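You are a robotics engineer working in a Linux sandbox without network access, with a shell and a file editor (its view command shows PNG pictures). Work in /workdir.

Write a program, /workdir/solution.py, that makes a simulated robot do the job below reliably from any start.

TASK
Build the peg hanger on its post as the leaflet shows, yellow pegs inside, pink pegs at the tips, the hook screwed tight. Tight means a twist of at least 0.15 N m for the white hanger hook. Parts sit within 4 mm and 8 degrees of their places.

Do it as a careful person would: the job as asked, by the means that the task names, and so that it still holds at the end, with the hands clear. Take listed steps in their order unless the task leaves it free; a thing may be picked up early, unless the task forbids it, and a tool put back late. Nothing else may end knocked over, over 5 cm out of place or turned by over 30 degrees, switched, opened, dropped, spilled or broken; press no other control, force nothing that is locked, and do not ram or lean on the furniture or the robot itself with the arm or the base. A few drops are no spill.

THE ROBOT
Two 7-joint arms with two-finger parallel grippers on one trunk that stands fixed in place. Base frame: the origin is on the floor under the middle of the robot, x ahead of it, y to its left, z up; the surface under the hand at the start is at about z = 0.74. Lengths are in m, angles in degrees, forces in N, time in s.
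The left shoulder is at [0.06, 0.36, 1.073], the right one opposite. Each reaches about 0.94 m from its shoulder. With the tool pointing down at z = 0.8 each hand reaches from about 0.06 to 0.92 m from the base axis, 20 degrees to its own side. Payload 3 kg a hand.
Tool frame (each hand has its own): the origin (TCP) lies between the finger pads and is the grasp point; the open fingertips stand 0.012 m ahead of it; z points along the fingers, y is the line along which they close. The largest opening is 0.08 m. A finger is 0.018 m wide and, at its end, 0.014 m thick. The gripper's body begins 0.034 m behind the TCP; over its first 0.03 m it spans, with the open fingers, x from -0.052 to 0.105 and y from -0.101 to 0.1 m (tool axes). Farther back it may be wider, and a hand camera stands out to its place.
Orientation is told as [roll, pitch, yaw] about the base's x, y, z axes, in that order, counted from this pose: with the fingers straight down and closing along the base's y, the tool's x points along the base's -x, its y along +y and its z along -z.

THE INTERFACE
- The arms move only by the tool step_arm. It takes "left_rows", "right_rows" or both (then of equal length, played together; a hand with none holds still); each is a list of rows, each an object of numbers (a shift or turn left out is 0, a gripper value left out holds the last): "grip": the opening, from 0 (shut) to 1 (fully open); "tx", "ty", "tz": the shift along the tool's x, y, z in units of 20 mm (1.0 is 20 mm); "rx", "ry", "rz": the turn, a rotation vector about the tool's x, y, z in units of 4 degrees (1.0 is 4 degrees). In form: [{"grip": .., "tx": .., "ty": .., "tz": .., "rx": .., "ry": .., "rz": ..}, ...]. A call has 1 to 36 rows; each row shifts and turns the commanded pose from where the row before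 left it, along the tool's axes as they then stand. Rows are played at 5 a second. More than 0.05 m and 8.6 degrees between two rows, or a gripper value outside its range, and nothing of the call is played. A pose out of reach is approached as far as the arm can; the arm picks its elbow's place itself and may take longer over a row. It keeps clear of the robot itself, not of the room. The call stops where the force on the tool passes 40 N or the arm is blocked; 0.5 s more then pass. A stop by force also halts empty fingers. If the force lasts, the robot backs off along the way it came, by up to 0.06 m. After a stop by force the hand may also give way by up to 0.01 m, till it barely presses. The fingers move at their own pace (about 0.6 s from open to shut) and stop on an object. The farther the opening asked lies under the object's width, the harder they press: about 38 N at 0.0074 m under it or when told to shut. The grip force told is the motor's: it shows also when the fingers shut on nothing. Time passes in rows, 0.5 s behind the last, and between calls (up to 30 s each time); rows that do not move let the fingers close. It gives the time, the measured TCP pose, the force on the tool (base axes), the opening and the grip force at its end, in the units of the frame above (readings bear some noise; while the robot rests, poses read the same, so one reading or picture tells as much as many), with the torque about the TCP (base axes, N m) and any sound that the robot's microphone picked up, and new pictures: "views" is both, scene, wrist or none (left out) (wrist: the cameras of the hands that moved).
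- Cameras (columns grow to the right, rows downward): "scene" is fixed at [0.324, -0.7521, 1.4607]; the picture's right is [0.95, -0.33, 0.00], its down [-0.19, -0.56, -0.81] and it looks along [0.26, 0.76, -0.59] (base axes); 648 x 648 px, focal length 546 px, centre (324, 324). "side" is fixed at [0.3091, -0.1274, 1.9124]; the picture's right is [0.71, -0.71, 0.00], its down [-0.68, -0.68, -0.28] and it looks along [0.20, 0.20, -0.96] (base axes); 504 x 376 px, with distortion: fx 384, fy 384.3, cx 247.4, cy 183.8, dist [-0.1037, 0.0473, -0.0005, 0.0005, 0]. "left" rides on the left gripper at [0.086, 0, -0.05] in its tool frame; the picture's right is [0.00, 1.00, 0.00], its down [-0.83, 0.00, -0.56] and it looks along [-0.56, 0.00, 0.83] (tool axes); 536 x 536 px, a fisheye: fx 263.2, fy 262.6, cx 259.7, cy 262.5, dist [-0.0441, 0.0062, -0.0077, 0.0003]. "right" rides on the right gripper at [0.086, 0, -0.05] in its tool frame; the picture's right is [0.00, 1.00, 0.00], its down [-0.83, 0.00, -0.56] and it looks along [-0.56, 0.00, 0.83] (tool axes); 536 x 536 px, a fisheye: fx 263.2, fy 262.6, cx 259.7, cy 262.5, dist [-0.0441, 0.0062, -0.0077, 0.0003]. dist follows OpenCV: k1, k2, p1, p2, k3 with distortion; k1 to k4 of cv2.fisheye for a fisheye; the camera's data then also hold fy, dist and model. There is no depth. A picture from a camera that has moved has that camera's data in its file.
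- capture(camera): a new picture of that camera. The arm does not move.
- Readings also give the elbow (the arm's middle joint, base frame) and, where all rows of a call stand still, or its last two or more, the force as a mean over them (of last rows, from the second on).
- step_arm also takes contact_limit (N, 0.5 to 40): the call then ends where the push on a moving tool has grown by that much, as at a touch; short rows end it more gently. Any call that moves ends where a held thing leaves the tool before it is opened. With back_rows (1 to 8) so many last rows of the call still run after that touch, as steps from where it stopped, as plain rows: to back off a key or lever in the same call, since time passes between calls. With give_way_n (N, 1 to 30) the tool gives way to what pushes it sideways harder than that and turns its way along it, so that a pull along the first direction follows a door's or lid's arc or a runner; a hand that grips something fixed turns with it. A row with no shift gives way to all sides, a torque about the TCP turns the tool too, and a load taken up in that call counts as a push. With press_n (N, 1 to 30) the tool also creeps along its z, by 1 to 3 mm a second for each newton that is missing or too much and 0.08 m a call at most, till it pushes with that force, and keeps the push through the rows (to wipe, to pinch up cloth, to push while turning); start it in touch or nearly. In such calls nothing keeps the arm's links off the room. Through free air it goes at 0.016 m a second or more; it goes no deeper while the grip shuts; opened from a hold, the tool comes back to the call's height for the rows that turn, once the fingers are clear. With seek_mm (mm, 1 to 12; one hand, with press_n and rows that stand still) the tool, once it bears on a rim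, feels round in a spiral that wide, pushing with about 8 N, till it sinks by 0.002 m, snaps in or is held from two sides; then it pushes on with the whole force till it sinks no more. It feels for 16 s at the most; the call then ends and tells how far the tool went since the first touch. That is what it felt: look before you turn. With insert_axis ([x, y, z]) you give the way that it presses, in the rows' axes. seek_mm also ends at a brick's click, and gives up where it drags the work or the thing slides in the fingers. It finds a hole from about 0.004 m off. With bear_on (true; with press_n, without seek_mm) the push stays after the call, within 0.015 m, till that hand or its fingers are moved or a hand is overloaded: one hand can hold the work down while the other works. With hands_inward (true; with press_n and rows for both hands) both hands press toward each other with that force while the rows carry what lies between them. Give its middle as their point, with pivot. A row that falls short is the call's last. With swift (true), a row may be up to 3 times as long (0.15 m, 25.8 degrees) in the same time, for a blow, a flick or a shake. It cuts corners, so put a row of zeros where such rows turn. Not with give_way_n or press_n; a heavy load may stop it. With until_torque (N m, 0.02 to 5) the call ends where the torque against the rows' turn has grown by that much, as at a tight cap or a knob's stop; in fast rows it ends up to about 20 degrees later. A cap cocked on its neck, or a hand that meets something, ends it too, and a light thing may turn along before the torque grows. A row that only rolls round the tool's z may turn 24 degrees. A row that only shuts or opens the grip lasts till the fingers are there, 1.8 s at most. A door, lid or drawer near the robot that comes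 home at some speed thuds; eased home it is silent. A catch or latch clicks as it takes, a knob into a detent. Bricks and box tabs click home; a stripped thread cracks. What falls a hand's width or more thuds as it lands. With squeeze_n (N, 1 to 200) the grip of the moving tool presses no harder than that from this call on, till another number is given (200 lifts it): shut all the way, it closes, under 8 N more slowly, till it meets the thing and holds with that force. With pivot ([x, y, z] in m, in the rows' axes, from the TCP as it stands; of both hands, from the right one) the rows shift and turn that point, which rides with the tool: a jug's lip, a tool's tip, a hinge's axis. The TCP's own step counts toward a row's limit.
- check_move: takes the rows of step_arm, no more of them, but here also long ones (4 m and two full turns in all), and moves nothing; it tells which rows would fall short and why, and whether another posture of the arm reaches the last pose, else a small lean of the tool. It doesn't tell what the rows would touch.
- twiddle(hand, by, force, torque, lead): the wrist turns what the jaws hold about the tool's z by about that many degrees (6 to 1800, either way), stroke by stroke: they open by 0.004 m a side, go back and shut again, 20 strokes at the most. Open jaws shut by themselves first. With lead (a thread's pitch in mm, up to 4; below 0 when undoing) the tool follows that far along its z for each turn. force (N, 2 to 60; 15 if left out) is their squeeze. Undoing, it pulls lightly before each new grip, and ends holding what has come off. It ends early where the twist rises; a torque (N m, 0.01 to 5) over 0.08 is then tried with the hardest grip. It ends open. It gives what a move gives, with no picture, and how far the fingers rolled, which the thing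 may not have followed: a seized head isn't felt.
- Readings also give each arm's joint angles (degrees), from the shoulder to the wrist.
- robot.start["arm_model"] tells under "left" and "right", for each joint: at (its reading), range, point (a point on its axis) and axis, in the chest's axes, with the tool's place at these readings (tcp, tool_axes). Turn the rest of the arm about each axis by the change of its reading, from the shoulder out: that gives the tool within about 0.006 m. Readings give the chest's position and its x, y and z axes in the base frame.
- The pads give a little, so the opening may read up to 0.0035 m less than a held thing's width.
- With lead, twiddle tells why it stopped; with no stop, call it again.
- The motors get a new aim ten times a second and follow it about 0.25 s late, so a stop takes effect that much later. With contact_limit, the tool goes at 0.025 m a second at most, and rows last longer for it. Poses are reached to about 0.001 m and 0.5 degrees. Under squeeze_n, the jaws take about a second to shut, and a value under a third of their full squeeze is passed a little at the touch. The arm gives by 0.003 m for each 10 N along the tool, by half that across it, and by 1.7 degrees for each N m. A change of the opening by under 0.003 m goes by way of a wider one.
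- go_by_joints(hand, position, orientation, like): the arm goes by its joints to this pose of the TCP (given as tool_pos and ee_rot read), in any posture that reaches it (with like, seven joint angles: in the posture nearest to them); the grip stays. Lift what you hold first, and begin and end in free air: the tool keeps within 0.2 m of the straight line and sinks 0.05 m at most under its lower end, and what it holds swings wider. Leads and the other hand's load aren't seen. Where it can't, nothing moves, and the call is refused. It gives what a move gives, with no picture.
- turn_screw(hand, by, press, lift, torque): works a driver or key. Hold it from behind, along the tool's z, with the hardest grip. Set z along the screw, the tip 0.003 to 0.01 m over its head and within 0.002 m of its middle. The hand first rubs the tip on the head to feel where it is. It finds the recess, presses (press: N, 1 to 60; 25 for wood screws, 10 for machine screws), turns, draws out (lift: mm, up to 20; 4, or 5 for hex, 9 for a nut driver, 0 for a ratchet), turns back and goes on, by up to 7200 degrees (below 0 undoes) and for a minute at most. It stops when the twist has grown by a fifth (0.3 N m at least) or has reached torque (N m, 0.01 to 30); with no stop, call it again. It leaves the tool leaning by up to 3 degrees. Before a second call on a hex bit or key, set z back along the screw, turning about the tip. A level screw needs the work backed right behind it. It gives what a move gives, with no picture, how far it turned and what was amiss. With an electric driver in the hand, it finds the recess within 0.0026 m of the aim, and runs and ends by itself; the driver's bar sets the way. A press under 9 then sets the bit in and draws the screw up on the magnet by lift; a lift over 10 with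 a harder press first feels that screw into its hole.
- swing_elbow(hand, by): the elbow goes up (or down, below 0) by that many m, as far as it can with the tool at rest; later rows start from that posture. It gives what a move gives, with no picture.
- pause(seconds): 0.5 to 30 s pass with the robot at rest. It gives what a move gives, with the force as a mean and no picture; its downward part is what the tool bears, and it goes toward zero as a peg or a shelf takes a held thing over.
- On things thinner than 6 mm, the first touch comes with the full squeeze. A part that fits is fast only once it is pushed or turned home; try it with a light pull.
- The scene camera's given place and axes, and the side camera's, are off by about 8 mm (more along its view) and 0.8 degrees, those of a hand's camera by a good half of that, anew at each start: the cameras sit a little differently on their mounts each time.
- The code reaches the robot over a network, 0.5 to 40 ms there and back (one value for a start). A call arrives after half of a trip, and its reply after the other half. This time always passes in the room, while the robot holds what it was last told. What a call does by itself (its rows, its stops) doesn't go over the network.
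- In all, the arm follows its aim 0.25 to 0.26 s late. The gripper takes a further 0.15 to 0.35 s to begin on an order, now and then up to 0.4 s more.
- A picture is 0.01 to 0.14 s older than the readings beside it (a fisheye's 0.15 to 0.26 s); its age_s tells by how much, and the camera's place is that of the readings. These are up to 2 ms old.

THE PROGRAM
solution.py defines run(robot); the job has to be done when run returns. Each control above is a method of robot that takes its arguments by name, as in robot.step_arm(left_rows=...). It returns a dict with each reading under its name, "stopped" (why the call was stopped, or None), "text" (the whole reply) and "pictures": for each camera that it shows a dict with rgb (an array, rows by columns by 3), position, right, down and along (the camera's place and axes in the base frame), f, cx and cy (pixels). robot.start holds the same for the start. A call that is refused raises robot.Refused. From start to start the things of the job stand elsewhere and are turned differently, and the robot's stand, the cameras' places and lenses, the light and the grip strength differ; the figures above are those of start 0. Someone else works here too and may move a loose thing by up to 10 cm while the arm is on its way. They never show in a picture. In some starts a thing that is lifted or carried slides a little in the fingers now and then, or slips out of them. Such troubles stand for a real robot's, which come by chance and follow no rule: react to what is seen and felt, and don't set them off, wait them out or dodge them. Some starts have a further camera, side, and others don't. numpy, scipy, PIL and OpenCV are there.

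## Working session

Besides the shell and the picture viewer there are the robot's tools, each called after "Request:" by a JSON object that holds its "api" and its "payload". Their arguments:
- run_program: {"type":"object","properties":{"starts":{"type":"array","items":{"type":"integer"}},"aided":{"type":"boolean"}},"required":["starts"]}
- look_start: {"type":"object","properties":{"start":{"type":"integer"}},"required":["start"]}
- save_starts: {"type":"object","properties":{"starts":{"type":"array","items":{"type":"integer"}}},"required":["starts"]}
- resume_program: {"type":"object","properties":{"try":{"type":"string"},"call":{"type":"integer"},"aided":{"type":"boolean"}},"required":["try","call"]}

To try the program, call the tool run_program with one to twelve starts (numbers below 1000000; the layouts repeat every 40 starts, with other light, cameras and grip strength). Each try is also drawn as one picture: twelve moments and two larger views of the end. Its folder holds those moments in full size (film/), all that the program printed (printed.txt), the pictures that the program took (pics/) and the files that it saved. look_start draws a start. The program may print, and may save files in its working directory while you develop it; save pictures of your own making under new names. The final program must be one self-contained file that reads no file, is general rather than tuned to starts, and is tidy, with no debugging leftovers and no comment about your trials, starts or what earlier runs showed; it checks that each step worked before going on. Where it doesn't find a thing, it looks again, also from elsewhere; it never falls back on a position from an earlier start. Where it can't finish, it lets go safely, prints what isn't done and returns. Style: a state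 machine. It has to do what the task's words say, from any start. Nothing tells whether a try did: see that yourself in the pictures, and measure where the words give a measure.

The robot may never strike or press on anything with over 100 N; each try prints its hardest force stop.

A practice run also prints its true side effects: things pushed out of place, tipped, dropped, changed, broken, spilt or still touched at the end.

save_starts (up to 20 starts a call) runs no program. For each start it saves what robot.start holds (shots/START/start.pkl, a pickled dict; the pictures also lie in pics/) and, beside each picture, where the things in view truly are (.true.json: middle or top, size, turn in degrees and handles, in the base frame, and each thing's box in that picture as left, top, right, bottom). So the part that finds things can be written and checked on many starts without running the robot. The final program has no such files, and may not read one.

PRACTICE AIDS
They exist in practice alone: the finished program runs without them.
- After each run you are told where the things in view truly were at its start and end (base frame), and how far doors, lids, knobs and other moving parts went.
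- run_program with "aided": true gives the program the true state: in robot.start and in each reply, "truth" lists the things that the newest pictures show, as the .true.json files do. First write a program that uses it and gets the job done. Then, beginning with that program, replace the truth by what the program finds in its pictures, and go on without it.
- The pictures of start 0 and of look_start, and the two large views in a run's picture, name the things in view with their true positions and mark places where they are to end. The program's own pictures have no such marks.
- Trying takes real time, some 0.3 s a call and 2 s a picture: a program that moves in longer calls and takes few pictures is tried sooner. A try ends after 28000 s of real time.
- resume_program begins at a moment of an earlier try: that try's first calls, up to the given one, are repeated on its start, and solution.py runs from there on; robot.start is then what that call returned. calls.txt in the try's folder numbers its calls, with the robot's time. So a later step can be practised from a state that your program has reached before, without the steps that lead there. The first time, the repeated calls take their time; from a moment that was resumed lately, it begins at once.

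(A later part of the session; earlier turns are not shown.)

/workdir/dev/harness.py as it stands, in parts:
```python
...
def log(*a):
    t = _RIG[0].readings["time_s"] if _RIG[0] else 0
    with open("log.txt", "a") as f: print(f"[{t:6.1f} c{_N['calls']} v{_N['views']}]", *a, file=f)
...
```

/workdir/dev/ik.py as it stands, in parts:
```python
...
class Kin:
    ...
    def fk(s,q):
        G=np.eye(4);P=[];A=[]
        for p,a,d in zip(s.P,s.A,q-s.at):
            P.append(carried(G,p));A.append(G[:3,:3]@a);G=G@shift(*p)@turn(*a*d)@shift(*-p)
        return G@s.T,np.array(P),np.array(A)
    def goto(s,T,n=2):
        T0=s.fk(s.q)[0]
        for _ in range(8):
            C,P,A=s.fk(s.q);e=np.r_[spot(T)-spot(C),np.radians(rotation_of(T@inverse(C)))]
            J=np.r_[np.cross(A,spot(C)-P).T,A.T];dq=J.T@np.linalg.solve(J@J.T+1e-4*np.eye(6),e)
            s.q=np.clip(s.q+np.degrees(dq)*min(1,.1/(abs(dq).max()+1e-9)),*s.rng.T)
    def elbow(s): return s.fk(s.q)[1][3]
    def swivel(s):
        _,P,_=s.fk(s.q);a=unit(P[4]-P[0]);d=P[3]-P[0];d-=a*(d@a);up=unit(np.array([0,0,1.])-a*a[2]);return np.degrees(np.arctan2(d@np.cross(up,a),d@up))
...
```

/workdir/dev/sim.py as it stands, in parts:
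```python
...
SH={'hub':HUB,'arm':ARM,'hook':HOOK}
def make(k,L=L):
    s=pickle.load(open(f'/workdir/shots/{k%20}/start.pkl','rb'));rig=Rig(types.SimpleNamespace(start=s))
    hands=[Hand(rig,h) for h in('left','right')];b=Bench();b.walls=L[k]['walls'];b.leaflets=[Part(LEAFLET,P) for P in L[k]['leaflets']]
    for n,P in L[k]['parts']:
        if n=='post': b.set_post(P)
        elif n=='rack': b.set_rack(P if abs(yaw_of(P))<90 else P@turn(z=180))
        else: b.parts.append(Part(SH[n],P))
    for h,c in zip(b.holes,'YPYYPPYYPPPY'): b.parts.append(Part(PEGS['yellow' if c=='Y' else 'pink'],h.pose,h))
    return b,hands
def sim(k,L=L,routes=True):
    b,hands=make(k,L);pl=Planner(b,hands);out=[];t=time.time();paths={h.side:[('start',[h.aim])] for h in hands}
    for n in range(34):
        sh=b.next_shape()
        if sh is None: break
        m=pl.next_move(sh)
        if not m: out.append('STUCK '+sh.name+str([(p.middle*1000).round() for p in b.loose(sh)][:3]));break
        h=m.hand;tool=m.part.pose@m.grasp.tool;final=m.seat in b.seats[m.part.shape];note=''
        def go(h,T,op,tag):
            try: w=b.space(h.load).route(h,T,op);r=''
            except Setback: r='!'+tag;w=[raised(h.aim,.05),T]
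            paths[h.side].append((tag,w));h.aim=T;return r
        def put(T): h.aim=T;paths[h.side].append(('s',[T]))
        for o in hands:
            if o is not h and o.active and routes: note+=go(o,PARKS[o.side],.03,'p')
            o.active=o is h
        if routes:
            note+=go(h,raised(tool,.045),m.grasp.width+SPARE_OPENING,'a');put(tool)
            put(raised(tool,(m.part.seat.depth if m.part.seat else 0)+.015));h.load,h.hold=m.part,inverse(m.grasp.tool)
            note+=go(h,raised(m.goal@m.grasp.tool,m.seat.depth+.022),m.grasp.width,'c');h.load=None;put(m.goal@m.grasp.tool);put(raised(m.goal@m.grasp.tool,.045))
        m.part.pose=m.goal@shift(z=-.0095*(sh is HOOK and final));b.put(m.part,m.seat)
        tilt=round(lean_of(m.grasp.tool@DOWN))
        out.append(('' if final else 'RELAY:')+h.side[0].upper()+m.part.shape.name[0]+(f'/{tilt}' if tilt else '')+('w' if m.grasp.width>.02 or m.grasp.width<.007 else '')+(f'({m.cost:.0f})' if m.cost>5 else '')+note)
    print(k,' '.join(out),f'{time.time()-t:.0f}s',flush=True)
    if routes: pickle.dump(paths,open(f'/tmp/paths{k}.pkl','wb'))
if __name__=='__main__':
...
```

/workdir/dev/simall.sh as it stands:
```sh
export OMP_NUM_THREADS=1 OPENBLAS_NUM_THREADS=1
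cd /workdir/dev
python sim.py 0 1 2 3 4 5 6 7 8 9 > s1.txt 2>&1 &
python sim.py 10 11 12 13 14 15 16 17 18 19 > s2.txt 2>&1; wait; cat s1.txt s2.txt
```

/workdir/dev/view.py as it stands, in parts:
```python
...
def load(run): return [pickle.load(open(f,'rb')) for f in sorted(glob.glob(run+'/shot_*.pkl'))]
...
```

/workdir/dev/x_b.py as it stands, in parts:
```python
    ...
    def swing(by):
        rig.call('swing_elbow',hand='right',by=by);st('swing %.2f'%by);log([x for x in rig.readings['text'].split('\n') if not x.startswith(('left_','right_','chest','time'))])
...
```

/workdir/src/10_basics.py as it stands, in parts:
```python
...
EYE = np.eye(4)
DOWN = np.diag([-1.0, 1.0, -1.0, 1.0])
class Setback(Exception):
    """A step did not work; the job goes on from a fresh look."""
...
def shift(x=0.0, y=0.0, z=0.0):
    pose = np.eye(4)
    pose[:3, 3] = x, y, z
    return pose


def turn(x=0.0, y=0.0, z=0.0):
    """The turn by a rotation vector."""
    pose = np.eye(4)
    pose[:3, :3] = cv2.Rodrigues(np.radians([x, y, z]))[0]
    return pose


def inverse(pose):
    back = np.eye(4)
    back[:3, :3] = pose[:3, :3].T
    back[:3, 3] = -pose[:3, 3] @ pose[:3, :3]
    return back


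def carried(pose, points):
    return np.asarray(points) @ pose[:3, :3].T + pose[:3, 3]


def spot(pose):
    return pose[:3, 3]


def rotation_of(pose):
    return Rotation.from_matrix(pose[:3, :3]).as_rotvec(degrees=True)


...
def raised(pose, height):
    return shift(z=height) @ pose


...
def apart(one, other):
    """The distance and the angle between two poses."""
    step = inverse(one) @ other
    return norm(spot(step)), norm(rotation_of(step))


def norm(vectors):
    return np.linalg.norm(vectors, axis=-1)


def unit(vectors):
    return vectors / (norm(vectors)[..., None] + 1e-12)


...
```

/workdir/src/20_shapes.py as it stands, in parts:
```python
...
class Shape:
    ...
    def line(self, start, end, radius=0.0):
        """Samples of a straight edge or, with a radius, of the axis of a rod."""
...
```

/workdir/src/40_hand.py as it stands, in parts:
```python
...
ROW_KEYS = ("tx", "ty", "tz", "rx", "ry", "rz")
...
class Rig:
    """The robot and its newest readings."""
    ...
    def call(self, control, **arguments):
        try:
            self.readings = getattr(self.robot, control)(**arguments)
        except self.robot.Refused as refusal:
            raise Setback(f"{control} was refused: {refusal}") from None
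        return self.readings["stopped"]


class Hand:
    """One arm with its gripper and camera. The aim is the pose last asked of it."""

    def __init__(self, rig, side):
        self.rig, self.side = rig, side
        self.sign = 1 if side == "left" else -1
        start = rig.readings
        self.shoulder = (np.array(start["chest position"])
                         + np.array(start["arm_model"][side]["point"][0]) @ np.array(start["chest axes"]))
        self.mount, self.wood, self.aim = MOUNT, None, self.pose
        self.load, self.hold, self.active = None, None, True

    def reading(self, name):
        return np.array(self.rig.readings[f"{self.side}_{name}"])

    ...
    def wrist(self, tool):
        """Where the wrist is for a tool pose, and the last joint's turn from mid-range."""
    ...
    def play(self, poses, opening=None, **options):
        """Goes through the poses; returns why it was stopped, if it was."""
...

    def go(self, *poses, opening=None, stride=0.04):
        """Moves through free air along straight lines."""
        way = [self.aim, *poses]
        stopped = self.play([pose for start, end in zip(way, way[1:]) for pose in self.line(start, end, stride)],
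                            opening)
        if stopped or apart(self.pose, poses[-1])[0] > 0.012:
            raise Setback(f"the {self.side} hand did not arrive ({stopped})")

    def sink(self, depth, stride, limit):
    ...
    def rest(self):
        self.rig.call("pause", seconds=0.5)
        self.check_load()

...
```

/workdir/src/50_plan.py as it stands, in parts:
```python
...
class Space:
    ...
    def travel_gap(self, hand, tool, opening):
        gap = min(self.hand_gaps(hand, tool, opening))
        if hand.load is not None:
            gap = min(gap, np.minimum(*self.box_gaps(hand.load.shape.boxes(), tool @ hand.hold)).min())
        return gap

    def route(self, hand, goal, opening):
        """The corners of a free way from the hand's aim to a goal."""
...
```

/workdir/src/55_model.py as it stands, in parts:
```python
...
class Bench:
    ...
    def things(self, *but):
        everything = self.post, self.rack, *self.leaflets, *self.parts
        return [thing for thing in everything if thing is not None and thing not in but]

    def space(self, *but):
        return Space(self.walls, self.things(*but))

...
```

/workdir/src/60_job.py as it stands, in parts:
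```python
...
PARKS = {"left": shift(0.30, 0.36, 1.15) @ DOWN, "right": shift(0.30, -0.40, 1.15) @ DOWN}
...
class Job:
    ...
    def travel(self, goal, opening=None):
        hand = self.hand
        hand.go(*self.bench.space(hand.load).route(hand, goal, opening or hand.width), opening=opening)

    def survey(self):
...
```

```bash
cd /workdir/dev; cat > post.py <<'E'
from ik import *
from sim import PARKS
def like_of(h,k):
    T=k.fk(k.q)[0];w,roll=h.wrist(T);ray=w-h.shoulder;d=norm(ray)
    up=np.degrees(np.arctan2(ray[2],norm(ray[:2]))+np.arccos(np.clip((d*d+.3266**2-.3928**2)/(2*d*.3266),-1,1)))
    return np.array([np.degrees(np.arctan2(ray[1],ray[0]))*h.sign*-1,75.4-up,0,k.q[3],0,k.q[5],h.sign*roll-45])
chunk,thr=map(int,sys.argv[1:3])
for n in range(20):
    st=pickle.load(open(f'/workdir/shots/{n}/start.pkl','rb'));rig=Rig(types.SimpleNamespace(start=st));paths=pickle.load(open(f'/tmp/paths{n}.pkl','rb'));row=[]
    for side in('left','right'):
        h=Hand(rig,side);k=Kin(st,side);ey=[];qs=[];sw=[];err=[];resets=0;dev=[0];after=[0];calls=0
        for tag,way in paths[side][1:]:
            way=[h.aim]+way;rows=[p for a,b in zip(way,way[1:]) for p in h.line(a,b)]
            for i,p in enumerate(rows):
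                if tag!='s' and i%chunk==0:
                  calls+=1
                  if i and abs(k.swivel())>thr:
                    q0=k.q.copy();k.q=like_of(h,k)
                    for _ in range(4): k.goto(h.aim)
                    dev.append(max(apart(k.fk(q0+(k.q-q0)*a)[0],h.aim)[0] for a in(.25,.5,.75)));resets+=1;after.append(abs(k.swivel()))
                k.goto(p);ey.append(k.elbow()[1]*h.sign);qs.append(k.q);sw.append(k.swivel());err.append(apart(k.fk(k.q)[0],p)[0]);h.aim=p
        qs=np.array(qs);marg=np.minimum(qs-k.rng[:,0],k.rng[:,1]-qs).min(0)
        row.append(f'{side[0]} ey {max(ey):.2f} sw {np.abs(sw).max():3.0f} q1 {abs(qs[:,0]).max():3.0f} marg {marg.min():3.0f}@{marg.argmin()+1} err {max(err)*1e3:2.0f} res {resets:2d}/{calls:3d} dev {max(dev)*1e3:3.0f} aft {max(after):2.0f}')
    print(n,' | '.join(row),flush=True)
E
export OMP_NUM_THREADS=1; (timeout 570 python post.py 6 15 > s1.txt 2>&1 &); timeout 570 python post.py 4 12 > s2.txt 2>&1; cat s1.txt s2.txt
```

```text
0 l ey 0.44 sw  23 q1  54 marg  15@4 err  0 res  4/111 dev  18 aft  0 | r ey 0.47 sw  24 q1  50 marg  15@4 err  0 res  2/ 31 dev  17 aft  1
1 l ey 0.44 sw  19 q1  57 marg  17@4 err  0 res  2/133 dev  13 aft  1 | r ey 0.50 sw  38 q1  46 marg  15@4 err  0 res  1/ 26 dev   5 aft  0
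2 l ey 0.45 sw  27 q1  59 marg  18@4 err  0 res  4/ 87 dev  15 aft  1 | r ey 0.41 sw  17 q1  62 marg  16@4 err  0 res  0/ 69 dev   0 aft  0
3 l ey 0.47 sw  29 q1  67 marg   7@4 err  0 res  6/105 dev  17 aft  0 | r ey 0.52 sw  27 q1  84 marg  13@4 err  0 res  4/ 63 dev  18 aft  1
4 l ey 0.41 sw  18 q1  78 marg  18@4 err  0 res  3/102 dev  24 aft  6 | r ey 0.51 sw  31 q1  65 marg  18@4 err  0 res  7/ 61 dev  13 aft 15
5 l ey 0.49 sw  23 q1  80 marg  16@4 err  0 res  4/ 71 dev  14 aft  0 | r ey 0.53 sw  29 q1  68 marg  17@4 err  0 res  3/ 30 dev  10 aft 12
6 l ey 0.46 sw  24 q1  56 marg  17@4 err  0 res  3/108 dev  11 aft  0 | r ey 0.54 sw  39 q1  79 marg   8@4 err  0 res  4/ 49 dev  12 aft  4
7 l ey 0.46 sw  23 q1  55 marg  17@4 err  0 res  6/ 94 dev  19 aft  4 | r ey 0.49 sw  38 q1  55 marg  17@4 err  0 res  4/ 74 dev  12 aft  0
8 l ey 0.46 sw  23 q1  60 marg   0@7 err  0 res  3/115 dev  14 aft  0 | r ey 0.55 sw  34 q1  73 marg  14@4 err  0 res  2/ 38 dev  12 aft  1
9 l ey 0.41 sw  24 q1  62 marg  16@7 err  0 res  3/103 dev  20 aft  0 | r ey 0.52 sw  45 q1  66 marg  18@4 err  0 res  2/ 39 dev  19 aft  0
10 l ey 0.40 sw  15 q1  32 marg  21@4 err  0 res  2/ 35 dev  10 aft  0 | r ey 0.39 sw  16 q1  14 marg  20@4 err  0 res  0/  2 dev   0 aft  0
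11 l ey 0.49 sw  22 q1  77 marg  17@4 err  0 res  6/125 dev  12 aft  1 | r ey 0.47 sw  21 q1  49 marg  17@4 err  0 res  1/ 29 dev   5 aft  0
12 l ey 0.44 sw  29 q1  47 marg  15@4 err  0 res  1/113 dev  10 aft  0 | r ey 0.43 sw  26 q1  69 marg  17@4 err  0 res  1/ 30 dev   1 aft 16
13 l ey 0.42 sw  21 q1  35 marg  19@4 err  0 res  1/ 38 dev  13 aft  5 | r ey 0.41 sw  12 q1  38 marg  15@4 err  0 res  0/ 10 dev   0 aft  0
14 l ey 0.43 sw  18 q1  60 marg  16@4 err  0 res  0/ 32 dev   0 aft  0 | r ey 0.53 sw  34 q1  65 marg  16@4 err  0 res  1/ 22 dev  11 aft  0
15 l ey 0.41 sw  29 q1  63 marg  16@4 err  0 res  5/ 82 dev  34 aft  7 | r ey 0.39 sw  17 q1  75 marg  16@4 err  0 res  1/ 70 dev  12 aft  0
16 l ey 0.42 sw  21 q1  48 marg   8@4 err  0 res  3/ 92 dev  14 aft  0 | r ey 0.46 sw  30 q1  67 marg  18@4 err  0 res  3/ 56 dev  12 aft  1
17 l ey 0.46 sw  20 q1  62 marg  14@4 err  0 res  5/125 dev  18 aft  1 | r ey 0.48 sw  20 q1  68 marg  14@4 err  0 res  2/ 33 dev  10 aft  1
18 l ey 0.40 sw  23 q1  66 marg  16@4 err  0 res  6/ 78 dev  17 aft  1 | r ey 0.48 sw  32 q1  54 marg  15@4 err  0 res  4/ 83 dev  11 aft  1
19 l ey 0.44 sw  26 q1  46 marg  12@7 err  0 res  7/ 83 dev  14 aft  6 | r ey 0.49 sw  21 q1  59 marg  17@4 err  0 res  6/ 79 dev  10 aft  6
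0 l ey 0.46 sw  17 q1  60 marg  15@4 err  0 res  6/157 dev  12 aft  0 | r ey 0.43 sw  21 q1  41 marg  15@4 err  0 res  1/ 46 dev   9 aft  2
1 l ey 0.44 sw  18 q1  57 marg  17@4 err  0 res  8/188 dev  11 aft  1 | r ey 0.48 sw  26 q1  45 marg  15@4 err  0 res  1/ 37 dev   4 aft  0
2 l ey 0.46 sw  20 q1  64 marg  18@4 err  0 res  7/128 dev   9 aft  2 | r ey 0.41 sw  17 q1  62 marg  16@4 err  0 res  0/101 dev   0 aft  0
3 l ey 0.47 sw  26 q1  67 marg   7@4 err  0 res  8/144 dev  12 aft  0 | r ey 0.49 sw  22 q1  82 marg  13@4 err  0 res  6/ 87 dev  13 aft 10
4 l ey 0.45 sw  18 q1  61 marg  18@4 err  0 res 10/143 dev  24 aft  8 | r ey 0.51 sw  27 q1  61 marg  17@4 err  0 res  8/ 82 dev  11 aft 15
5 l ey 0.49 sw  23 q1  80 marg  16@4 err  0 res  6/101 dev  11 aft  1 | r ey 0.54 sw  31 q1  62 marg  17@4 err  0 res  3/ 42 dev  12 aft 10
6 l ey 0.46 sw  23 q1  56 marg  17@4 err  0 res  3/152 dev   8 aft  0 | r ey 0.54 sw  28 q1  79 marg   9@4 err  0 res  4/ 68 dev   7 aft  4
7 l ey 0.46 sw  24 q1  57 marg  17@4 err  0 res 10/134 dev  16 aft  4 | r ey 0.46 sw  26 q1  47 marg  17@4 err  0 res  7/108 dev   6 aft  1
8 l ey 0.48 sw  20 q1  58 marg   0@7 err  0 res  9/162 dev  20 aft  5 | r ey 0.46 sw  28 q1  73 marg  14@4 err  0 res  3/ 52 dev  11 aft  0
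9 l ey 0.42 sw  19 q1  58 marg  16@7 err  0 res  7/150 dev   9 aft  0 | r ey 0.51 sw  31 q1  53 marg  18@4 err  0 res  2/ 54 dev   7 aft  0
10 l ey 0.35 sw  15 q1  57 marg  21@4 err  0 res  2/ 49 dev   7 aft  0 | r ey 0.39 sw  16 q1  14 marg  20@4 err  0 res  0/  3 dev   0 aft  0
11 l ey 0.46 sw  22 q1  59 marg  15@4 err  0 res 12/177 dev  11 aft 20 | r ey 0.47 sw  21 q1  49 marg  17@4 err  0 res  2/ 42 dev   5 aft  0
12 l ey 0.44 sw  14 q1  60 marg  15@4 err  0 res  2/165 dev   7 aft  0 | r ey 0.41 sw  26 q1  69 marg  17@4 err  0 res  3/ 42 dev   1 aft 16
13 l ey 0.43 sw  17 q1  39 marg  19@4 err  0 res  3/ 55 dev   8 aft  8 | r ey 0.41 sw  12 q1  38 marg  15@4 err  0 res  0/ 15 dev   0 aft  0
14 l ey 0.43 sw  15 q1  60 marg  16@4 err  0 res  2/ 45 dev  10 aft  0 | r ey 0.46 sw  21 q1  44 marg  16@4 err  0 res  2/ 31 dev   2 aft  0
15 l ey 0.42 sw  19 q1  55 marg  16@4 err  0 res  8/117 dev  12 aft  6 | r ey 0.45 sw  27 q1  74 marg  16@4 err  0 res  3/ 98 dev  10 aft  1
16 l ey 0.42 sw  15 q1  48 marg   8@4 err  0 res  4/129 dev   9 aft  0 | r ey 0.47 sw  18 q1  57 marg  18@4 err  0 res  4/ 77 dev   8 aft  1
17 l ey 0.43 sw  15 q1  56 marg  14@4 err  0 res  6/185 dev   9 aft  1 | r ey 0.43 sw  19 q1  66 marg  14@4 err  0 res  2/ 46 dev   8 aft  0
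18 l ey 0.43 sw  22 q1  70 marg  16@4 err  0 res  9/106 dev  11 aft  2 | r ey 0.50 sw  37 q1  61 marg  14@4 err  0 res  6/116 dev  14 aft  1
19 l ey 0.43 sw  22 q1  44 marg  18@4 err  0 res  9/114 dev  11 aft  6 | r ey 0.45 sw  22 q1  54 marg  17@4 err  0 res  8/111 dev   7 aft  9
```

```bash
cd /workdir; python - <<'E'
f='/workdir/src/40_hand.py';t=open(f).read()
t=t.replace('''class Hand:
    """One arm''','''class Linkage:
    """An arm's joints. Like the robot, it follows a path with the least joint motion."""

    def __init__(self, model, chest):
        self.zero, self.ranges = np.array(model["at"]), np.array(model["range"])
        self.points, self.axes = carried(chest, model["point"]), unit(np.array(model["axis"]) @ chest[:3, :3].T)
        self.tool = chest @ framed(model["tcp"], model["tool_axes"])

    def frames(self, joints):
        """The tool's pose, the joints' places and the Jacobian."""
        moved, points, axes = EYE, [], []
        for point, axis, angle in zip(self.points, self.axes, joints - self.zero):
            points.append(carried(moved, point))
            axes.append(moved[:3, :3] @ axis)
            moved = moved @ shift(*point) @ turn(*axis * angle) @ shift(*-point)
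        tool = moved @ self.tool
        return tool, np.array(points), np.c_[np.cross(axes, spot(tool) - points), axes].T

    def follow(self, joints, pose):
        for share in (0.5, 1, 1):
            tool, _, jacobian = self.frames(joints)
            miss = np.r_[spot(pose) - spot(tool), np.radians(rotation_of(pose @ inverse(tool)))]
            step = jacobian.T @ np.linalg.solve(jacobian @ jacobian.T + 1e-4 * np.eye(6), miss)
            joints = joints + share * np.degrees(step)
        return joints

    def swings(self, joints, way):
        """The postures that the elbow passes as it swings one way with the tool at rest."""
        tool, postures, last = self.frames(joints)[0], [], way * np.array([1, 0, -1, 0, 1, 0, 0])
        for _ in range(10):
            idle = np.linalg.svd(self.frames(joints)[2])[2][-1]
            last = idle * np.sign(idle @ last)
            joints = self.follow(joints + 15 * last, tool)
            postures.append(joints)
        return postures

    def unease(self, joints, poses, wall):
        """Over 1 where, along the poses, the elbow leans far, nears the wall or a joint nears its end."""
        worst = 0.0
        for pose in poses:
            joints = self.follow(joints, pose)
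            shoulder, elbow, wrist = self.frames(joints)[1][[0, 3, 4]]
            side = unit(np.cross(wrist - shoulder, [0, 0, 1]))
            lean = abs(side @ (elbow - shoulder)) / (norm(np.cross(elbow - shoulder, unit(wrist - shoulder))) + 0.03)
            spare = np.delete(np.minimum(joints - self.ranges[:, 0], self.ranges[:, 1] - joints), 3).min()
            worst = max(worst, lean / 0.45, abs(joints[[0, 2]]).max() / 95, (20 - spare) / 12,
                        (elbow[1] - wall + 0.16) / 0.045)
        return worst


class Hand:
    """One arm''')
t=t.replace('''        self.shoulder = (np.array(start["chest position"])
                         + np.array(start["arm_model"][side]["point"][0]) @ np.array(start["chest axes"]))
''','''        self.linkage = Linkage(start["arm_model"][side], framed(start["chest position"], start["chest axes"]))
        self.shoulder = self.linkage.points[0]
''')
t=t.replace('''    def go(self, *poses, opening=None, stride=0.04):
        """Moves through free air along straight lines."""
        way = [self.aim, *poses]
        stopped = self.play([pose for start, end in zip(way, way[1:]) for pose in self.line(start, end, stride)],
                            opening)
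        if stopped or apart(self.pose, poses[-1])[0] > 0.012:
            raise Setback(f"the {self.side} hand did not arrive ({stopped})")
''','''    def fly(self, poses, opening=None):
        """Goes through poses in free air."""
        stopped = self.play(poses, opening)
        if stopped or apart(self.pose, poses[-1])[0] > 0.012:
            raise Setback(f"the {self.side} hand did not arrive ({stopped})")

    def go(self, goal, opening=None, stride=0.04):
        self.fly(self.line(self.aim, goal, stride), opening)

    def travel(self, space, goal, opening=None):
        """Goes to a goal by a free way, and stops to set the elbow where it would drift too far."""
        width = opening or self.width
        corners = [self.aim, *space.route(self, goal, width)]
        poses = [pose for start, end in zip(corners, corners[1:]) for pose in self.line(start, end)]

        def unease(joints, count):
            return self.linkage.unease(joints, [self.aim, *poses, raised(goal, -0.04)][:count + 2], space.walls[1])

        def roomy(pose):
            return space.travel_gap(self, pose, width) > 0.02

        while poses:
            joints, count = self.reading("joint angles"), len(poses)
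            if unease(joints, count) > 1:
                count = next((n for n in range(6 if roomy(self.aim) else 1, count) if roomy(poses[n - 1])), count)
                if roomy(self.aim) and unease(joints, count + 2) > 1:
                    self.swing_elbow(lambda posture: unease(posture, count + 4))
            self.fly(poses[:count], opening)
            del poses[:count]

    def swing_elbow(self, unease):
        joints = self.reading("joint angles")
        swings = [self.linkage.swings(joints, way) for way in (1, -1)]
        options = [swing[:count] for swing in swings for count in range(1, len(swing) + 1)]
        best = min([[joints]] + options, key=lambda postures: unease(postures[-1]) + 0.02 * len(postures))
        log("swing", self.side, len(best), round(unease(joints), 2), round(unease(best[-1]), 2))  #DEV
        for posture in best[::-3][::-1]:
            self.rig.call("go_by_joints", hand=self.side, like=posture.tolist(),
                          position=self.reading("tool_pos").tolist(), orientation=self.reading("ee_rot").tolist())
        self.aim = self.pose
''')
open(f,'w').write(t)
f='/workdir/src/10_basics.py';t=open(f).read()
t=t.replace('''def inverse(pose):''','''def framed(origin, axes):
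    pose = shift(*origin)
    pose[:3, :3] = Rotation.from_matrix(np.transpose(axes)).as_matrix()
    return pose


def inverse(pose):''')
open(f,'w').write(t)
f='/workdir/src/60_job.py';t=open(f).read()
t=t.replace('''        hand = self.hand
        hand.go(*self.bench.space(hand.load).route(hand, goal, opening or hand.width), opening=opening)
''','''        self.hand.travel(self.bench.space(self.hand.load), goal, opening)
''')
open(f,'w').write(t)
f='/workdir/dev/sim.py';t=open(f).read()
t=t.replace('''def make(k,L=L):
    s=pickle.load(open(f'/workdir/shots/{k%20}/start.pkl','rb'));rig=Rig(types.SimpleNamespace(start=s))
''','''class FakeRobot:
    class Refused(Exception): pass
    def __init__(s,start):
        s.start=s.r=dict(start);s.k={h:Kin(start,h) for h in('left','right')};s.aim={h:s.k[h].fk(s.k[h].q)[0] for h in s.k};s.stat={h:[] for h in s.k};s.n=0;s.sw=0;s.dev=0
    def read(s):
        for h,k in s.k.items():
            T=k.fk(k.q)[0];s.r[h+'_tool_pos']=spot(T);s.r[h+'_ee_rot']=Rotation.from_matrix((T@DOWN)[:3,:3]).as_euler('xyz',degrees=True);s.r[h+'_joint angles']=k.q.copy()
        s.r['stopped']=None;s.n+=1;return s.r
    def note(s,h): k=s.k[h];s.stat[h].append([k.elbow()[1],abs(k.swivel()),abs(k.q[0]),np.delete(np.minimum(k.q-k.rng[:,0],k.rng[:,1]-k.q),3).min(),apart(k.fk(k.q)[0],s.aim[h])[0]])
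    def step_arm(s,**a):
        for h in s.k:
            for r in a.get(h+'_rows',()):
                v=np.array([r.get(x,0) for x in ROW_KEYS]);A=s.aim[h];s.aim[h]=A@shift(*v[:3]*.02)@turn(*v[3:]*4)
                s.k[h].goto(A@shift(*v[:3]*.01)@turn(*v[3:]*2));s.k[h].goto(s.aim[h]);s.note(h)
                if 'grip' in r: s.r[h+'_gripper_width']=max(.01,r['grip']*.08)
        return s.read()
    def go_by_joints(s,hand,position,orientation,like):
        k=s.k[hand];q0=k.q;k.q=np.array(like);k.goto(s.aim[hand]);s.sw+=1;s.dev=max(s.dev,apart(k.fk((q0+k.q)/2)[0],s.aim[hand])[0]);s.note(hand);return s.read()
    def report(s,wall):
        o=''
        for h,v in s.stat.items():
            v=np.array(v or [[0]*5]);o+=f' |{h[0]}'+(f' wall {(wall-v[:,0].max())*1e3:.0f}' if h=='left' else '')+f' sw {v[:,1].max():.0f} q1 {v[:,2].max():.0f} marg {v[:,3].min():.0f} err {v[:,4].max()*1e3:.0f}'
        return o+f' | swings {s.sw} dev {s.dev*1e3:.0f} calls {s.n}'
def make(k,L=L):
    s=pickle.load(open(f'/workdir/shots/{k%20}/start.pkl','rb'));rig=Rig(FakeRobot(s))
''')
t=t.replace('''            try: w=b.space(h.load).route(h,T,op);r=''
            except Setback: r='!'+tag;w=[raised(h.aim,.05),T]
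            paths[h.side].append((tag,w));h.aim=T;return r
        def put(T): h.aim=T;paths[h.side].append(('s',[T]))''','''            try: h.travel(b.space(h.load),T,op);r=''
            except Setback as e:
                r='!'+tag+str(e)[:6];pickle.dump((h.aim,T,op,h.side,h.hold,h.load and h.load.shape.name,[(p.shape.name,p.pose) for p in b.things(h.load)],b.walls),open(f'/tmp/fail{k}.pkl','wb'));h.play(h.line(h.aim,T))
            return r
        def put(T): h.play(h.line(h.aim,T))''')
t=t.replace("f'{time.time()-t:.0f}s',flush=True)\n    if routes: pickle.dump(paths,open(f'/tmp/paths{k}.pkl','wb'))","f'{time.time()-t:.0f}s','\\n    ',hands[0].rig.robot.report(b.walls[1]),flush=True)")
open(f,'w').write(t)
E
bash dev/simall.sh | grep -o '^[0-9]* \|![a-z]*\|STUCK.\{10\}\||l.*\|Trace.*\|.*Error.*' | tr '\n' ' ' | sed 's/calls \([0-9]*\)/calls \1\n/g'
```

```text
0    |l wall 137 sw 29 q1 48 marg 23 err 0 |r sw 30 q1 41 marg 37 err 0 | swings 4 dev 13 calls 141
 1    |l wall 208 sw 31 q1 50 marg 23 err 0 |r sw 26 q1 45 marg 25 err 0 | swings 3 dev 13 calls 154
 2    |l wall 129 sw 34 q1 59 marg 25 err 0 |r sw 14 q1 59 marg 32 err 0 | swings 6 dev 7 calls 158
 3    |l wall 141 sw 33 q1 75 marg 28 err 0 |r sw 21 q1 83 marg 35 err 0 | swings 10 dev 13 calls 165
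 4  !cno   |l wall 155 sw 35 q1 38 marg 25 err 0 |r sw 26 q1 76 marg 27 err 0 | swings 10 dev 12 calls 165
 5  STUCK yellow pe   |l wall 130 sw 33 q1 79 marg 29 err 0 |r sw 24 q1 78 marg 25 err 0 | swings 4 dev 12 calls 98
 6  !cno   |l wall 115 sw 28 q1 70 marg 31 err 0 |r sw 21 q1 86 marg 36 err 0 | swings 8 dev 14 calls 163
 7    |l wall 159 sw 30 q1 47 marg 27 err 0 |r sw 27 q1 61 marg 22 err 0 | swings 11 dev 14 calls 170
 8    |l wall 148 sw 29 q1 49 marg 19 err 0 |r sw 25 q1 72 marg 36 err 0 | swings 5 dev 5 calls 148
 9    |l wall 214 sw 31 q1 43 marg 17 err 0 |r sw 27 q1 87 marg 37 err 0 | swings 8 dev 12 calls 142
 10  STUCK arm[array   |l wall 137 sw 30 q1 40 marg 27 err 0 |r sw 16 q1 14 marg 38 err 0 | swings 2 dev 4 calls 41
 11    |l wall 130 sw 34 q1 60 marg 23 err 0 |r sw 18 q1 48 marg 38 err 0 | swings 2 dev 6 calls 139
 12    |l wall 204 sw 28 q1 36 marg 28 err 0 |r sw 21 q1 58 marg 22 err 0 | swings 3 dev 4 calls 132
 13  STUCK arm[array   |l wall 134 sw 28 q1 50 marg 31 err 0 |r sw 12 q1 38 marg 38 err 0 | swings 2 dev 11 calls 49
 14  STUCK arm[array   |l wall 132 sw 20 q1 46 marg 37 err 0 |r sw 27 q1 40 marg 36 err 0 | swings 2 dev 6 calls 45
 15    |l wall 130 sw 34 q1 52 marg 30 err 0 |r sw 24 q1 78 marg 19 err 0 | swings 10 dev 14 calls 171
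 16  !cno !cno   |l wall 172 sw 27 q1 38 marg 32 err 0 |r sw 29 q1 57 marg 34 err 0 | swings 7 dev 7 calls 154
 17    |l wall 231 sw 24 q1 35 marg 30 err 0 |r sw 28 q1 61 marg 36 err 0 | swings 3 dev 7 calls 137
 18    |l wall 116 sw 31 q1 39 marg 36 err 0 |r sw 18 q1 50 marg 33 err 0 | swings 15 dev 11 calls 169
 19    |l wall 168 sw 28 q1 51 marg 12 err 0 |r sw 31 q1 87 marg 21 err 0 | swings 13 dev 14 calls 172
 
```

```bash
cd /workdir; ls; wc -l src/*.py dev/*.py; cat src/10_basics.py src/20_shapes.py
```

```text
dev
pics
runs
shots
solution.py
src
start0
    99 src/10_basics.py
   229 src/20_shapes.py
   286 src/30_vision.py
   236 src/40_hand.py
   196 src/50_plan.py
   204 src/55_model.py
    53 src/60_job.py
    41 dev/base.py
     9 dev/build.py
    23 dev/col.py
   124 dev/fit0.py
    20 dev/g1.py
    27 dev/harness.py
    31 dev/ik.py
    58 dev/lib.py
    14 dev/o1.py
    24 dev/post.py
    63 dev/sim.py
    19 dev/t1.py
    15 dev/t2.py
    16 dev/t3.py
    14 dev/t4.py
    12 dev/t5.py
    11 dev/t6.py
     8 dev/t7.py
    13 dev/t8.py
    18 dev/t9.py
    29 dev/view.py
    31 dev/why.py
    30 dev/x_a.py
    17 dev/x_b.py
     8 dev/x_survey.py
  1978 total
"""Builds the peg hanger on its post: hub, six arms, hook, yellow pegs, pink pegs.

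The hand cameras are calibrated on the post and find every part by fitting its outline.
A state machine (class Job) then takes one part at a time from where it lies to its seat.
Lengths are in metres and angles in degrees; shapes are drawn in millimetres.
"""
import collections
import functools
import itertools

import cv2
import numpy as np
from scipy.ndimage import gaussian_filter1d
from scipy.optimize import least_squares
from scipy.spatial.transform import Rotation

MM = 0.001
TABLE = 0.74
EYE = np.eye(4)
DOWN = np.diag([-1.0, 1.0, -1.0, 1.0])


class Setback(Exception):
    """A step did not work; the job goes on from a fresh look."""


# ---------------------------------------------------------------- poses (4 x 4 matrices)

def shift(x=0.0, y=0.0, z=0.0):
    pose = np.eye(4)
    pose[:3, 3] = x, y, z
    return pose


def turn(x=0.0, y=0.0, z=0.0):
    """The turn by a rotation vector."""
    pose = np.eye(4)
    pose[:3, :3] = cv2.Rodrigues(np.radians([x, y, z]))[0]
    return pose


def framed(origin, axes):
    pose = shift(*origin)
    pose[:3, :3] = Rotation.from_matrix(np.transpose(axes)).as_matrix()
    return pose


def inverse(pose):
    back = np.eye(4)
    back[:3, :3] = pose[:3, :3].T
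    back[:3, 3] = -pose[:3, 3] @ pose[:3, :3]
    return back


def carried(pose, points):
    return np.asarray(points) @ pose[:3, :3].T + pose[:3, 3]


def spot(pose):
    return pose[:3, 3]


def rotation_of(pose):
    return Rotation.from_matrix(pose[:3, :3]).as_rotvec(degrees=True)


def yaw_of(pose):
    return np.degrees(np.arctan2(pose[1, 0], pose[0, 0]))


def lean_of(pose):
    return np.degrees(np.arccos(np.clip(pose[2, 2], -1, 1)))


def raised(pose, height):
    return shift(z=height) @ pose


def nudged(pose, by):
    """The pose after a shift (mm) and a turn in its own axes."""
    return pose @ shift(*np.multiply(by[:3], MM)) @ turn(*by[3:6])


def apart(one, other):
    """The distance and the angle between two poses."""
    step = inverse(one) @ other
    return norm(spot(step)), norm(rotation_of(step))


def norm(vectors):
    return np.linalg.norm(vectors, axis=-1)


def unit(vectors):
    return vectors / (norm(vectors)[..., None] + 1e-12)


def wrapped(angle, period=360.0):
    return (angle + period / 2) % period - period / 2


# ---------------------------------------------------------------- shapes

class Shape:
    """A thing as convex solids, with the edges that a camera can see of it."""

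    def __init__(self, name, colour, period=360, spacing=3.0):
        self.name, self.colour, self.period, self.spacing = name, colour, period, spacing
        self.edges = np.zeros((0, 7))
        self.cloud = np.zeros((0, 3))
        self.solids, self.corners = [], []

    def line(self, start, end, radius=0.0):
        """Samples of a straight edge or, with a radius, of the axis of a rod."""
        start, end = np.array(start, float), np.array(end, float)
        length = norm(end - start)
        count = int(np.clip(length / self.spacing, 1, 20))
        margin = min(1.5, length / 4)
        along = margin + (np.arange(count) + 0.5) / count * (length - 2 * margin)
        way = unit(end - start)
        self.samples(start + along[:, None] * way, np.tile(way, (count, 1)), radius)

    def samples(self, points, ways, radius=0.0):
        rows = np.c_[points * MM, ways, np.full(len(points), radius * MM)]
        self.edges = np.r_[self.edges, rows]

    def rim(self, outline, z):
        for start, end in zip(outline, np.roll(outline, 1, 0)):
            self.line([*start, z], [*end, z])

    def solid(self, outline, bottom, top, at=EYE):
        """An upright prism over a counterclockwise outline."""
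        sides = np.roll(outline, -1, 0) - outline
        flat = unit(np.c_[sides[:, 1], -sides[:, 0], np.zeros(len(sides))])
        normals = np.r_[flat, [[0, 0, 1], [0, 0, -1]]] @ at[:3, :3].T
        depths = np.r_[(flat[:, :2] * outline).sum(1), top, -bottom] * MM + normals @ spot(at)
        corners = carried(at, stacked(outline, [bottom, top]) * MM)
        self.corners.append(corners)
        self.solids.append((normals, depths, corners.mean(0), norm(corners - corners.mean(0)).max()))
        ring = np.concatenate([np.linspace(start, start + side, int(norm(side) // 7) + 1, False)
                               for start, side in zip(outline, sides)])
        middle = outline.mean(0)
        scales = np.linspace(0, 1, int(norm(outline - middle).min() // 9) + 1, False)[1:]
        lid = [middle[None]] + [middle + (ring[::round(1.6 / scale)] - middle) * scale for scale in scales]
        levels = np.linspace(bottom, top, int((top - bottom) // 12) + 2)
        points = np.r_[stacked(ring, levels), stacked(np.concatenate(lid), [top])]
        self.cloud = np.r_[self.cloud, carried(at, points * MM)]

    def prism(self, outline, bottom, top):
        self.rim(outline, bottom)
        self.rim(outline, top)
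        for corner in outline:
            self.line([*corner, bottom], [*corner, top])
        self.solid(outline, bottom, top)

    def cylinder(self, radius, bottom, top):
        circle = polygon(radius, int(12 + 1.2 * radius))
        ways = unit(np.c_[-circle[:, 1], circle[:, 0], np.zeros(len(circle))])
        for z in (bottom, top):
            self.samples(stacked(circle, [z]), ways)
        if top - bottom > 6:
            self.line([0, 0, bottom], [0, 0, top], radius)
        self.solid(polygon(radius, 32 if radius > 20 else 12), bottom, top)

    def wire(self, path, radius):
        """A round wire along a path of (x, z) points."""
        for (x0, z0), (x1, z1) in zip(path, path[1:]):
            self.line([x0, 0, z0], [x1, 0, z1], radius)
            at = shift(x0 * MM, 0, z0 * MM) @ turn(y=np.degrees(np.arctan2(x1 - x0, z1 - z0)))
            self.solid(polygon(0.9 * radius, 6), 0, np.hypot(x1 - x0, z1 - z0), at)

    def outline(self, eye):
        """Edge points and their directions, as seen from an eye in the shape's frame."""
        points, ways, radii = self.edges[:, :3], self.edges[:, 3:6], self.edges[:, 6:]
        rods = radii[:, 0] > 0
        across = np.cross(ways[rods], eye - points[rods])
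        sine = np.minimum(radii[rods] / norm(across)[:, None], 0.9)
        side = radii[rods] * np.sqrt(1 - sine ** 2) * unit(across)
        front = points[rods] + radii[rods] * sine * np.cross(unit(across), ways[rods])
        return (np.r_[points[~rods], front + side, front - side],
                np.r_[ways[~rods], ways[rods], ways[rods]])

    def hides(self, points, eye, skin=0.0):
        """Which points the solids, grown by a skin, hide from the eye."""
        hidden = np.zeros(len(points), bool)
        rays = eye - points
        ways = unit(rays)
        for normals, depths, middle, size in self.solids:
            sight = eye - middle
            near = np.flatnonzero(sight @ sight - (ways @ sight) ** 2 < (size + 2 * MM) ** 2)
            if len(near):
                rate = rays[near] @ normals.T + 1e-15
                where = (depths + skin - points[near] @ normals.T) / rate
                enters, leaves = np.where(rate > 0, 0, where).max(1), np.where(rate > 0, where, 1).min(1)
                hidden[near] |= np.maximum(enters, 0) < np.minimum(leaves, 1)
        return hidden

    @property
    def middle(self):
        return (self.cloud.min(0) + self.cloud.max(0)) / 2

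    def boxes(self):
        """The solids' bounding boxes, as lowest and highest corners."""
        return np.array([[corners.min(0), corners.max(0)] for corners in self.corners])


def polygon(radius, count):
    angles = np.arange(count) * 2 * np.pi / count
    return radius * np.c_[np.cos(angles), np.sin(angles)]


def oblong(length, width, x=0.0, y=0.0):
    return np.array([[-1, -1], [1, -1], [1, 1], [-1, 1]]) * [length / 2, width / 2] + [x, y]


def stacked(outline, levels):
    return np.concatenate([np.c_[outline, np.full(len(outline), z)] for z in levels])


def post_shape():
    shape = Shape("post", "grey", 90)
    shape.prism(oblong(100, 100), 0, 5)
    shape.cylinder(14, 5, 73.6)
    shape.cylinder(46.8, 73.6, 77.6)
    shape.prism(polygon(9.25, 6), 77.6, 88)
    return shape


def hub_shape():
    shape = Shape("hub", "white", 60)
    shape.cylinder(46, 0, 14)
    shape.cylinder(50, 14, 18)
    shape.cylinder(10, 18, 34)
    shape.cylinder(5.7, 34, 50)
    for angle in range(0, 360, 60):
        shape.prism(oblong(14, 6, 36) @ turn(z=angle)[:2, :2].T, 18, 34.5)
    return shape


def arm_shape():
    """The origin is under the socket; x runs to the tip."""
    shape = Shape("arm", "blue", spacing=2.0)
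    shape.prism(oblong(21, 16, 0.1), 0, 20)
    shape.prism(oblong(111.4, 16, 66.3), 0, 9.8)
    shape.rim(oblong(14.5, 6.5), 20)
    for x in SLOTS.values():
        shape.rim(oblong(14.8, 9.7, x), 9.8)
    return shape


def hook_shape():
    shape = Shape("hook", "white")
    shape.cylinder(45, 0, 4.4)
    shape.cylinder(15, 4.4, 24.3)
    arc = np.radians(np.linspace(-15, 235, 21))
    shape.wire(np.c_[20.7 * np.cos(arc), RING + 20.7 * np.sin(arc)], 4.35)
    shape.wire([[0, 24.3], [0, 38]], 4.35)
    return shape


def peg_shape(colour):
    """The origin is under the head; the shank points down."""
    shape = Shape(colour + " peg", colour, 180, 1.5)
    shape.prism(oblong(20.2, 14), 0.4, 9.6)
    shape.solid(oblong(12, 8.5), -47, 0.4)
    shape.solid(oblong(8, 8.5), -58.5, -47)
    shape.rim(oblong(8, 8.5), -58.5)
    for x, y in oblong(2, 8.5):
        shape.line([6.75 * x, y, 0], [6 * x, y, -47])
        shape.line([6 * x, y, -47], [4 * x, y, -58.5])
    return shape


def rack_shape():
    shape = Shape("rack", None, 180, 6.0)
    shape.rim(oblong(184, 150), RACK_TOP)
    shape.solid(oblong(184, 150), 0, RACK_TOP)
    for hole in HOLES:
        shape.rim(oblong(9.7, 14.8, *spot(hole)[:2] / MM), RACK_TOP)
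    return shape


def heads_shape():
    """The peg heads of a full rack, in the rack's frame."""
    shape = Shape("pegs in the rack", "yellow or pink", 180, 6.0)
    for hole in HOLES:
        shape.prism(oblong(14, 20.2, *spot(hole)[:2] / MM), RACK_TOP + 0.4, RACK_TOP + 9.6)
    return shape


def leaflet_shape():
    """A leaning sheet on a flat foot; the origin is under the middle of its lower edge."""
    shape = Shape("leaflet", "white", spacing=12.0)
    corners = carried(SHEET, stacked(oblong(297, 420, 148.5), [0]) * MM) / MM
    for start, end in zip(corners, np.roll(corners, 1, 0)):
        shape.line(start, end)
    shape.solid(oblong(297, 420, 148.5), -2, 0, SHEET)
    shape.solid(oblong(195, 420, 102), 0, 3)
    return shape


SHEET = shift(z=7 * MM) @ turn(y=-60)
SLOTS = {"yellow": 60.1, "pink": 108.2}
RING = 69.7
RACK_TOP = 63.0
HOLES = [shift(x * 46.1 * MM, y * 50 * MM, RACK_TOP * MM) @ turn(z=90)
         for x in (-1.5, -0.5, 0.5, 1.5) for y in (-1, 0, 1)]
POST, HUB, ARM, HOOK = post_shape(), hub_shape(), arm_shape(), hook_shape()
RACK, HEADS, LEAFLET = rack_shape(), heads_shape(), leaflet_shape()
PEGS = {colour: peg_shape(colour) for colour in SLOTS}


class Part:
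    """A thing where it is believed to be, and the seat that it is in, if any."""

    def __init__(self, shape, pose, seat=None):
        self.shape, self.pose, self.seat = shape, pose, seat

    @property
    def middle(self):
        return carried(self.pose, self.shape.middle)

    def points(self):
        return carried(self.pose, self.shape.cloud)

    def hides(self, points, eye, skin):
        back = inverse(self.pose)
        return self.shape.hides(carried(back, points), carried(back, eye), skin)
```

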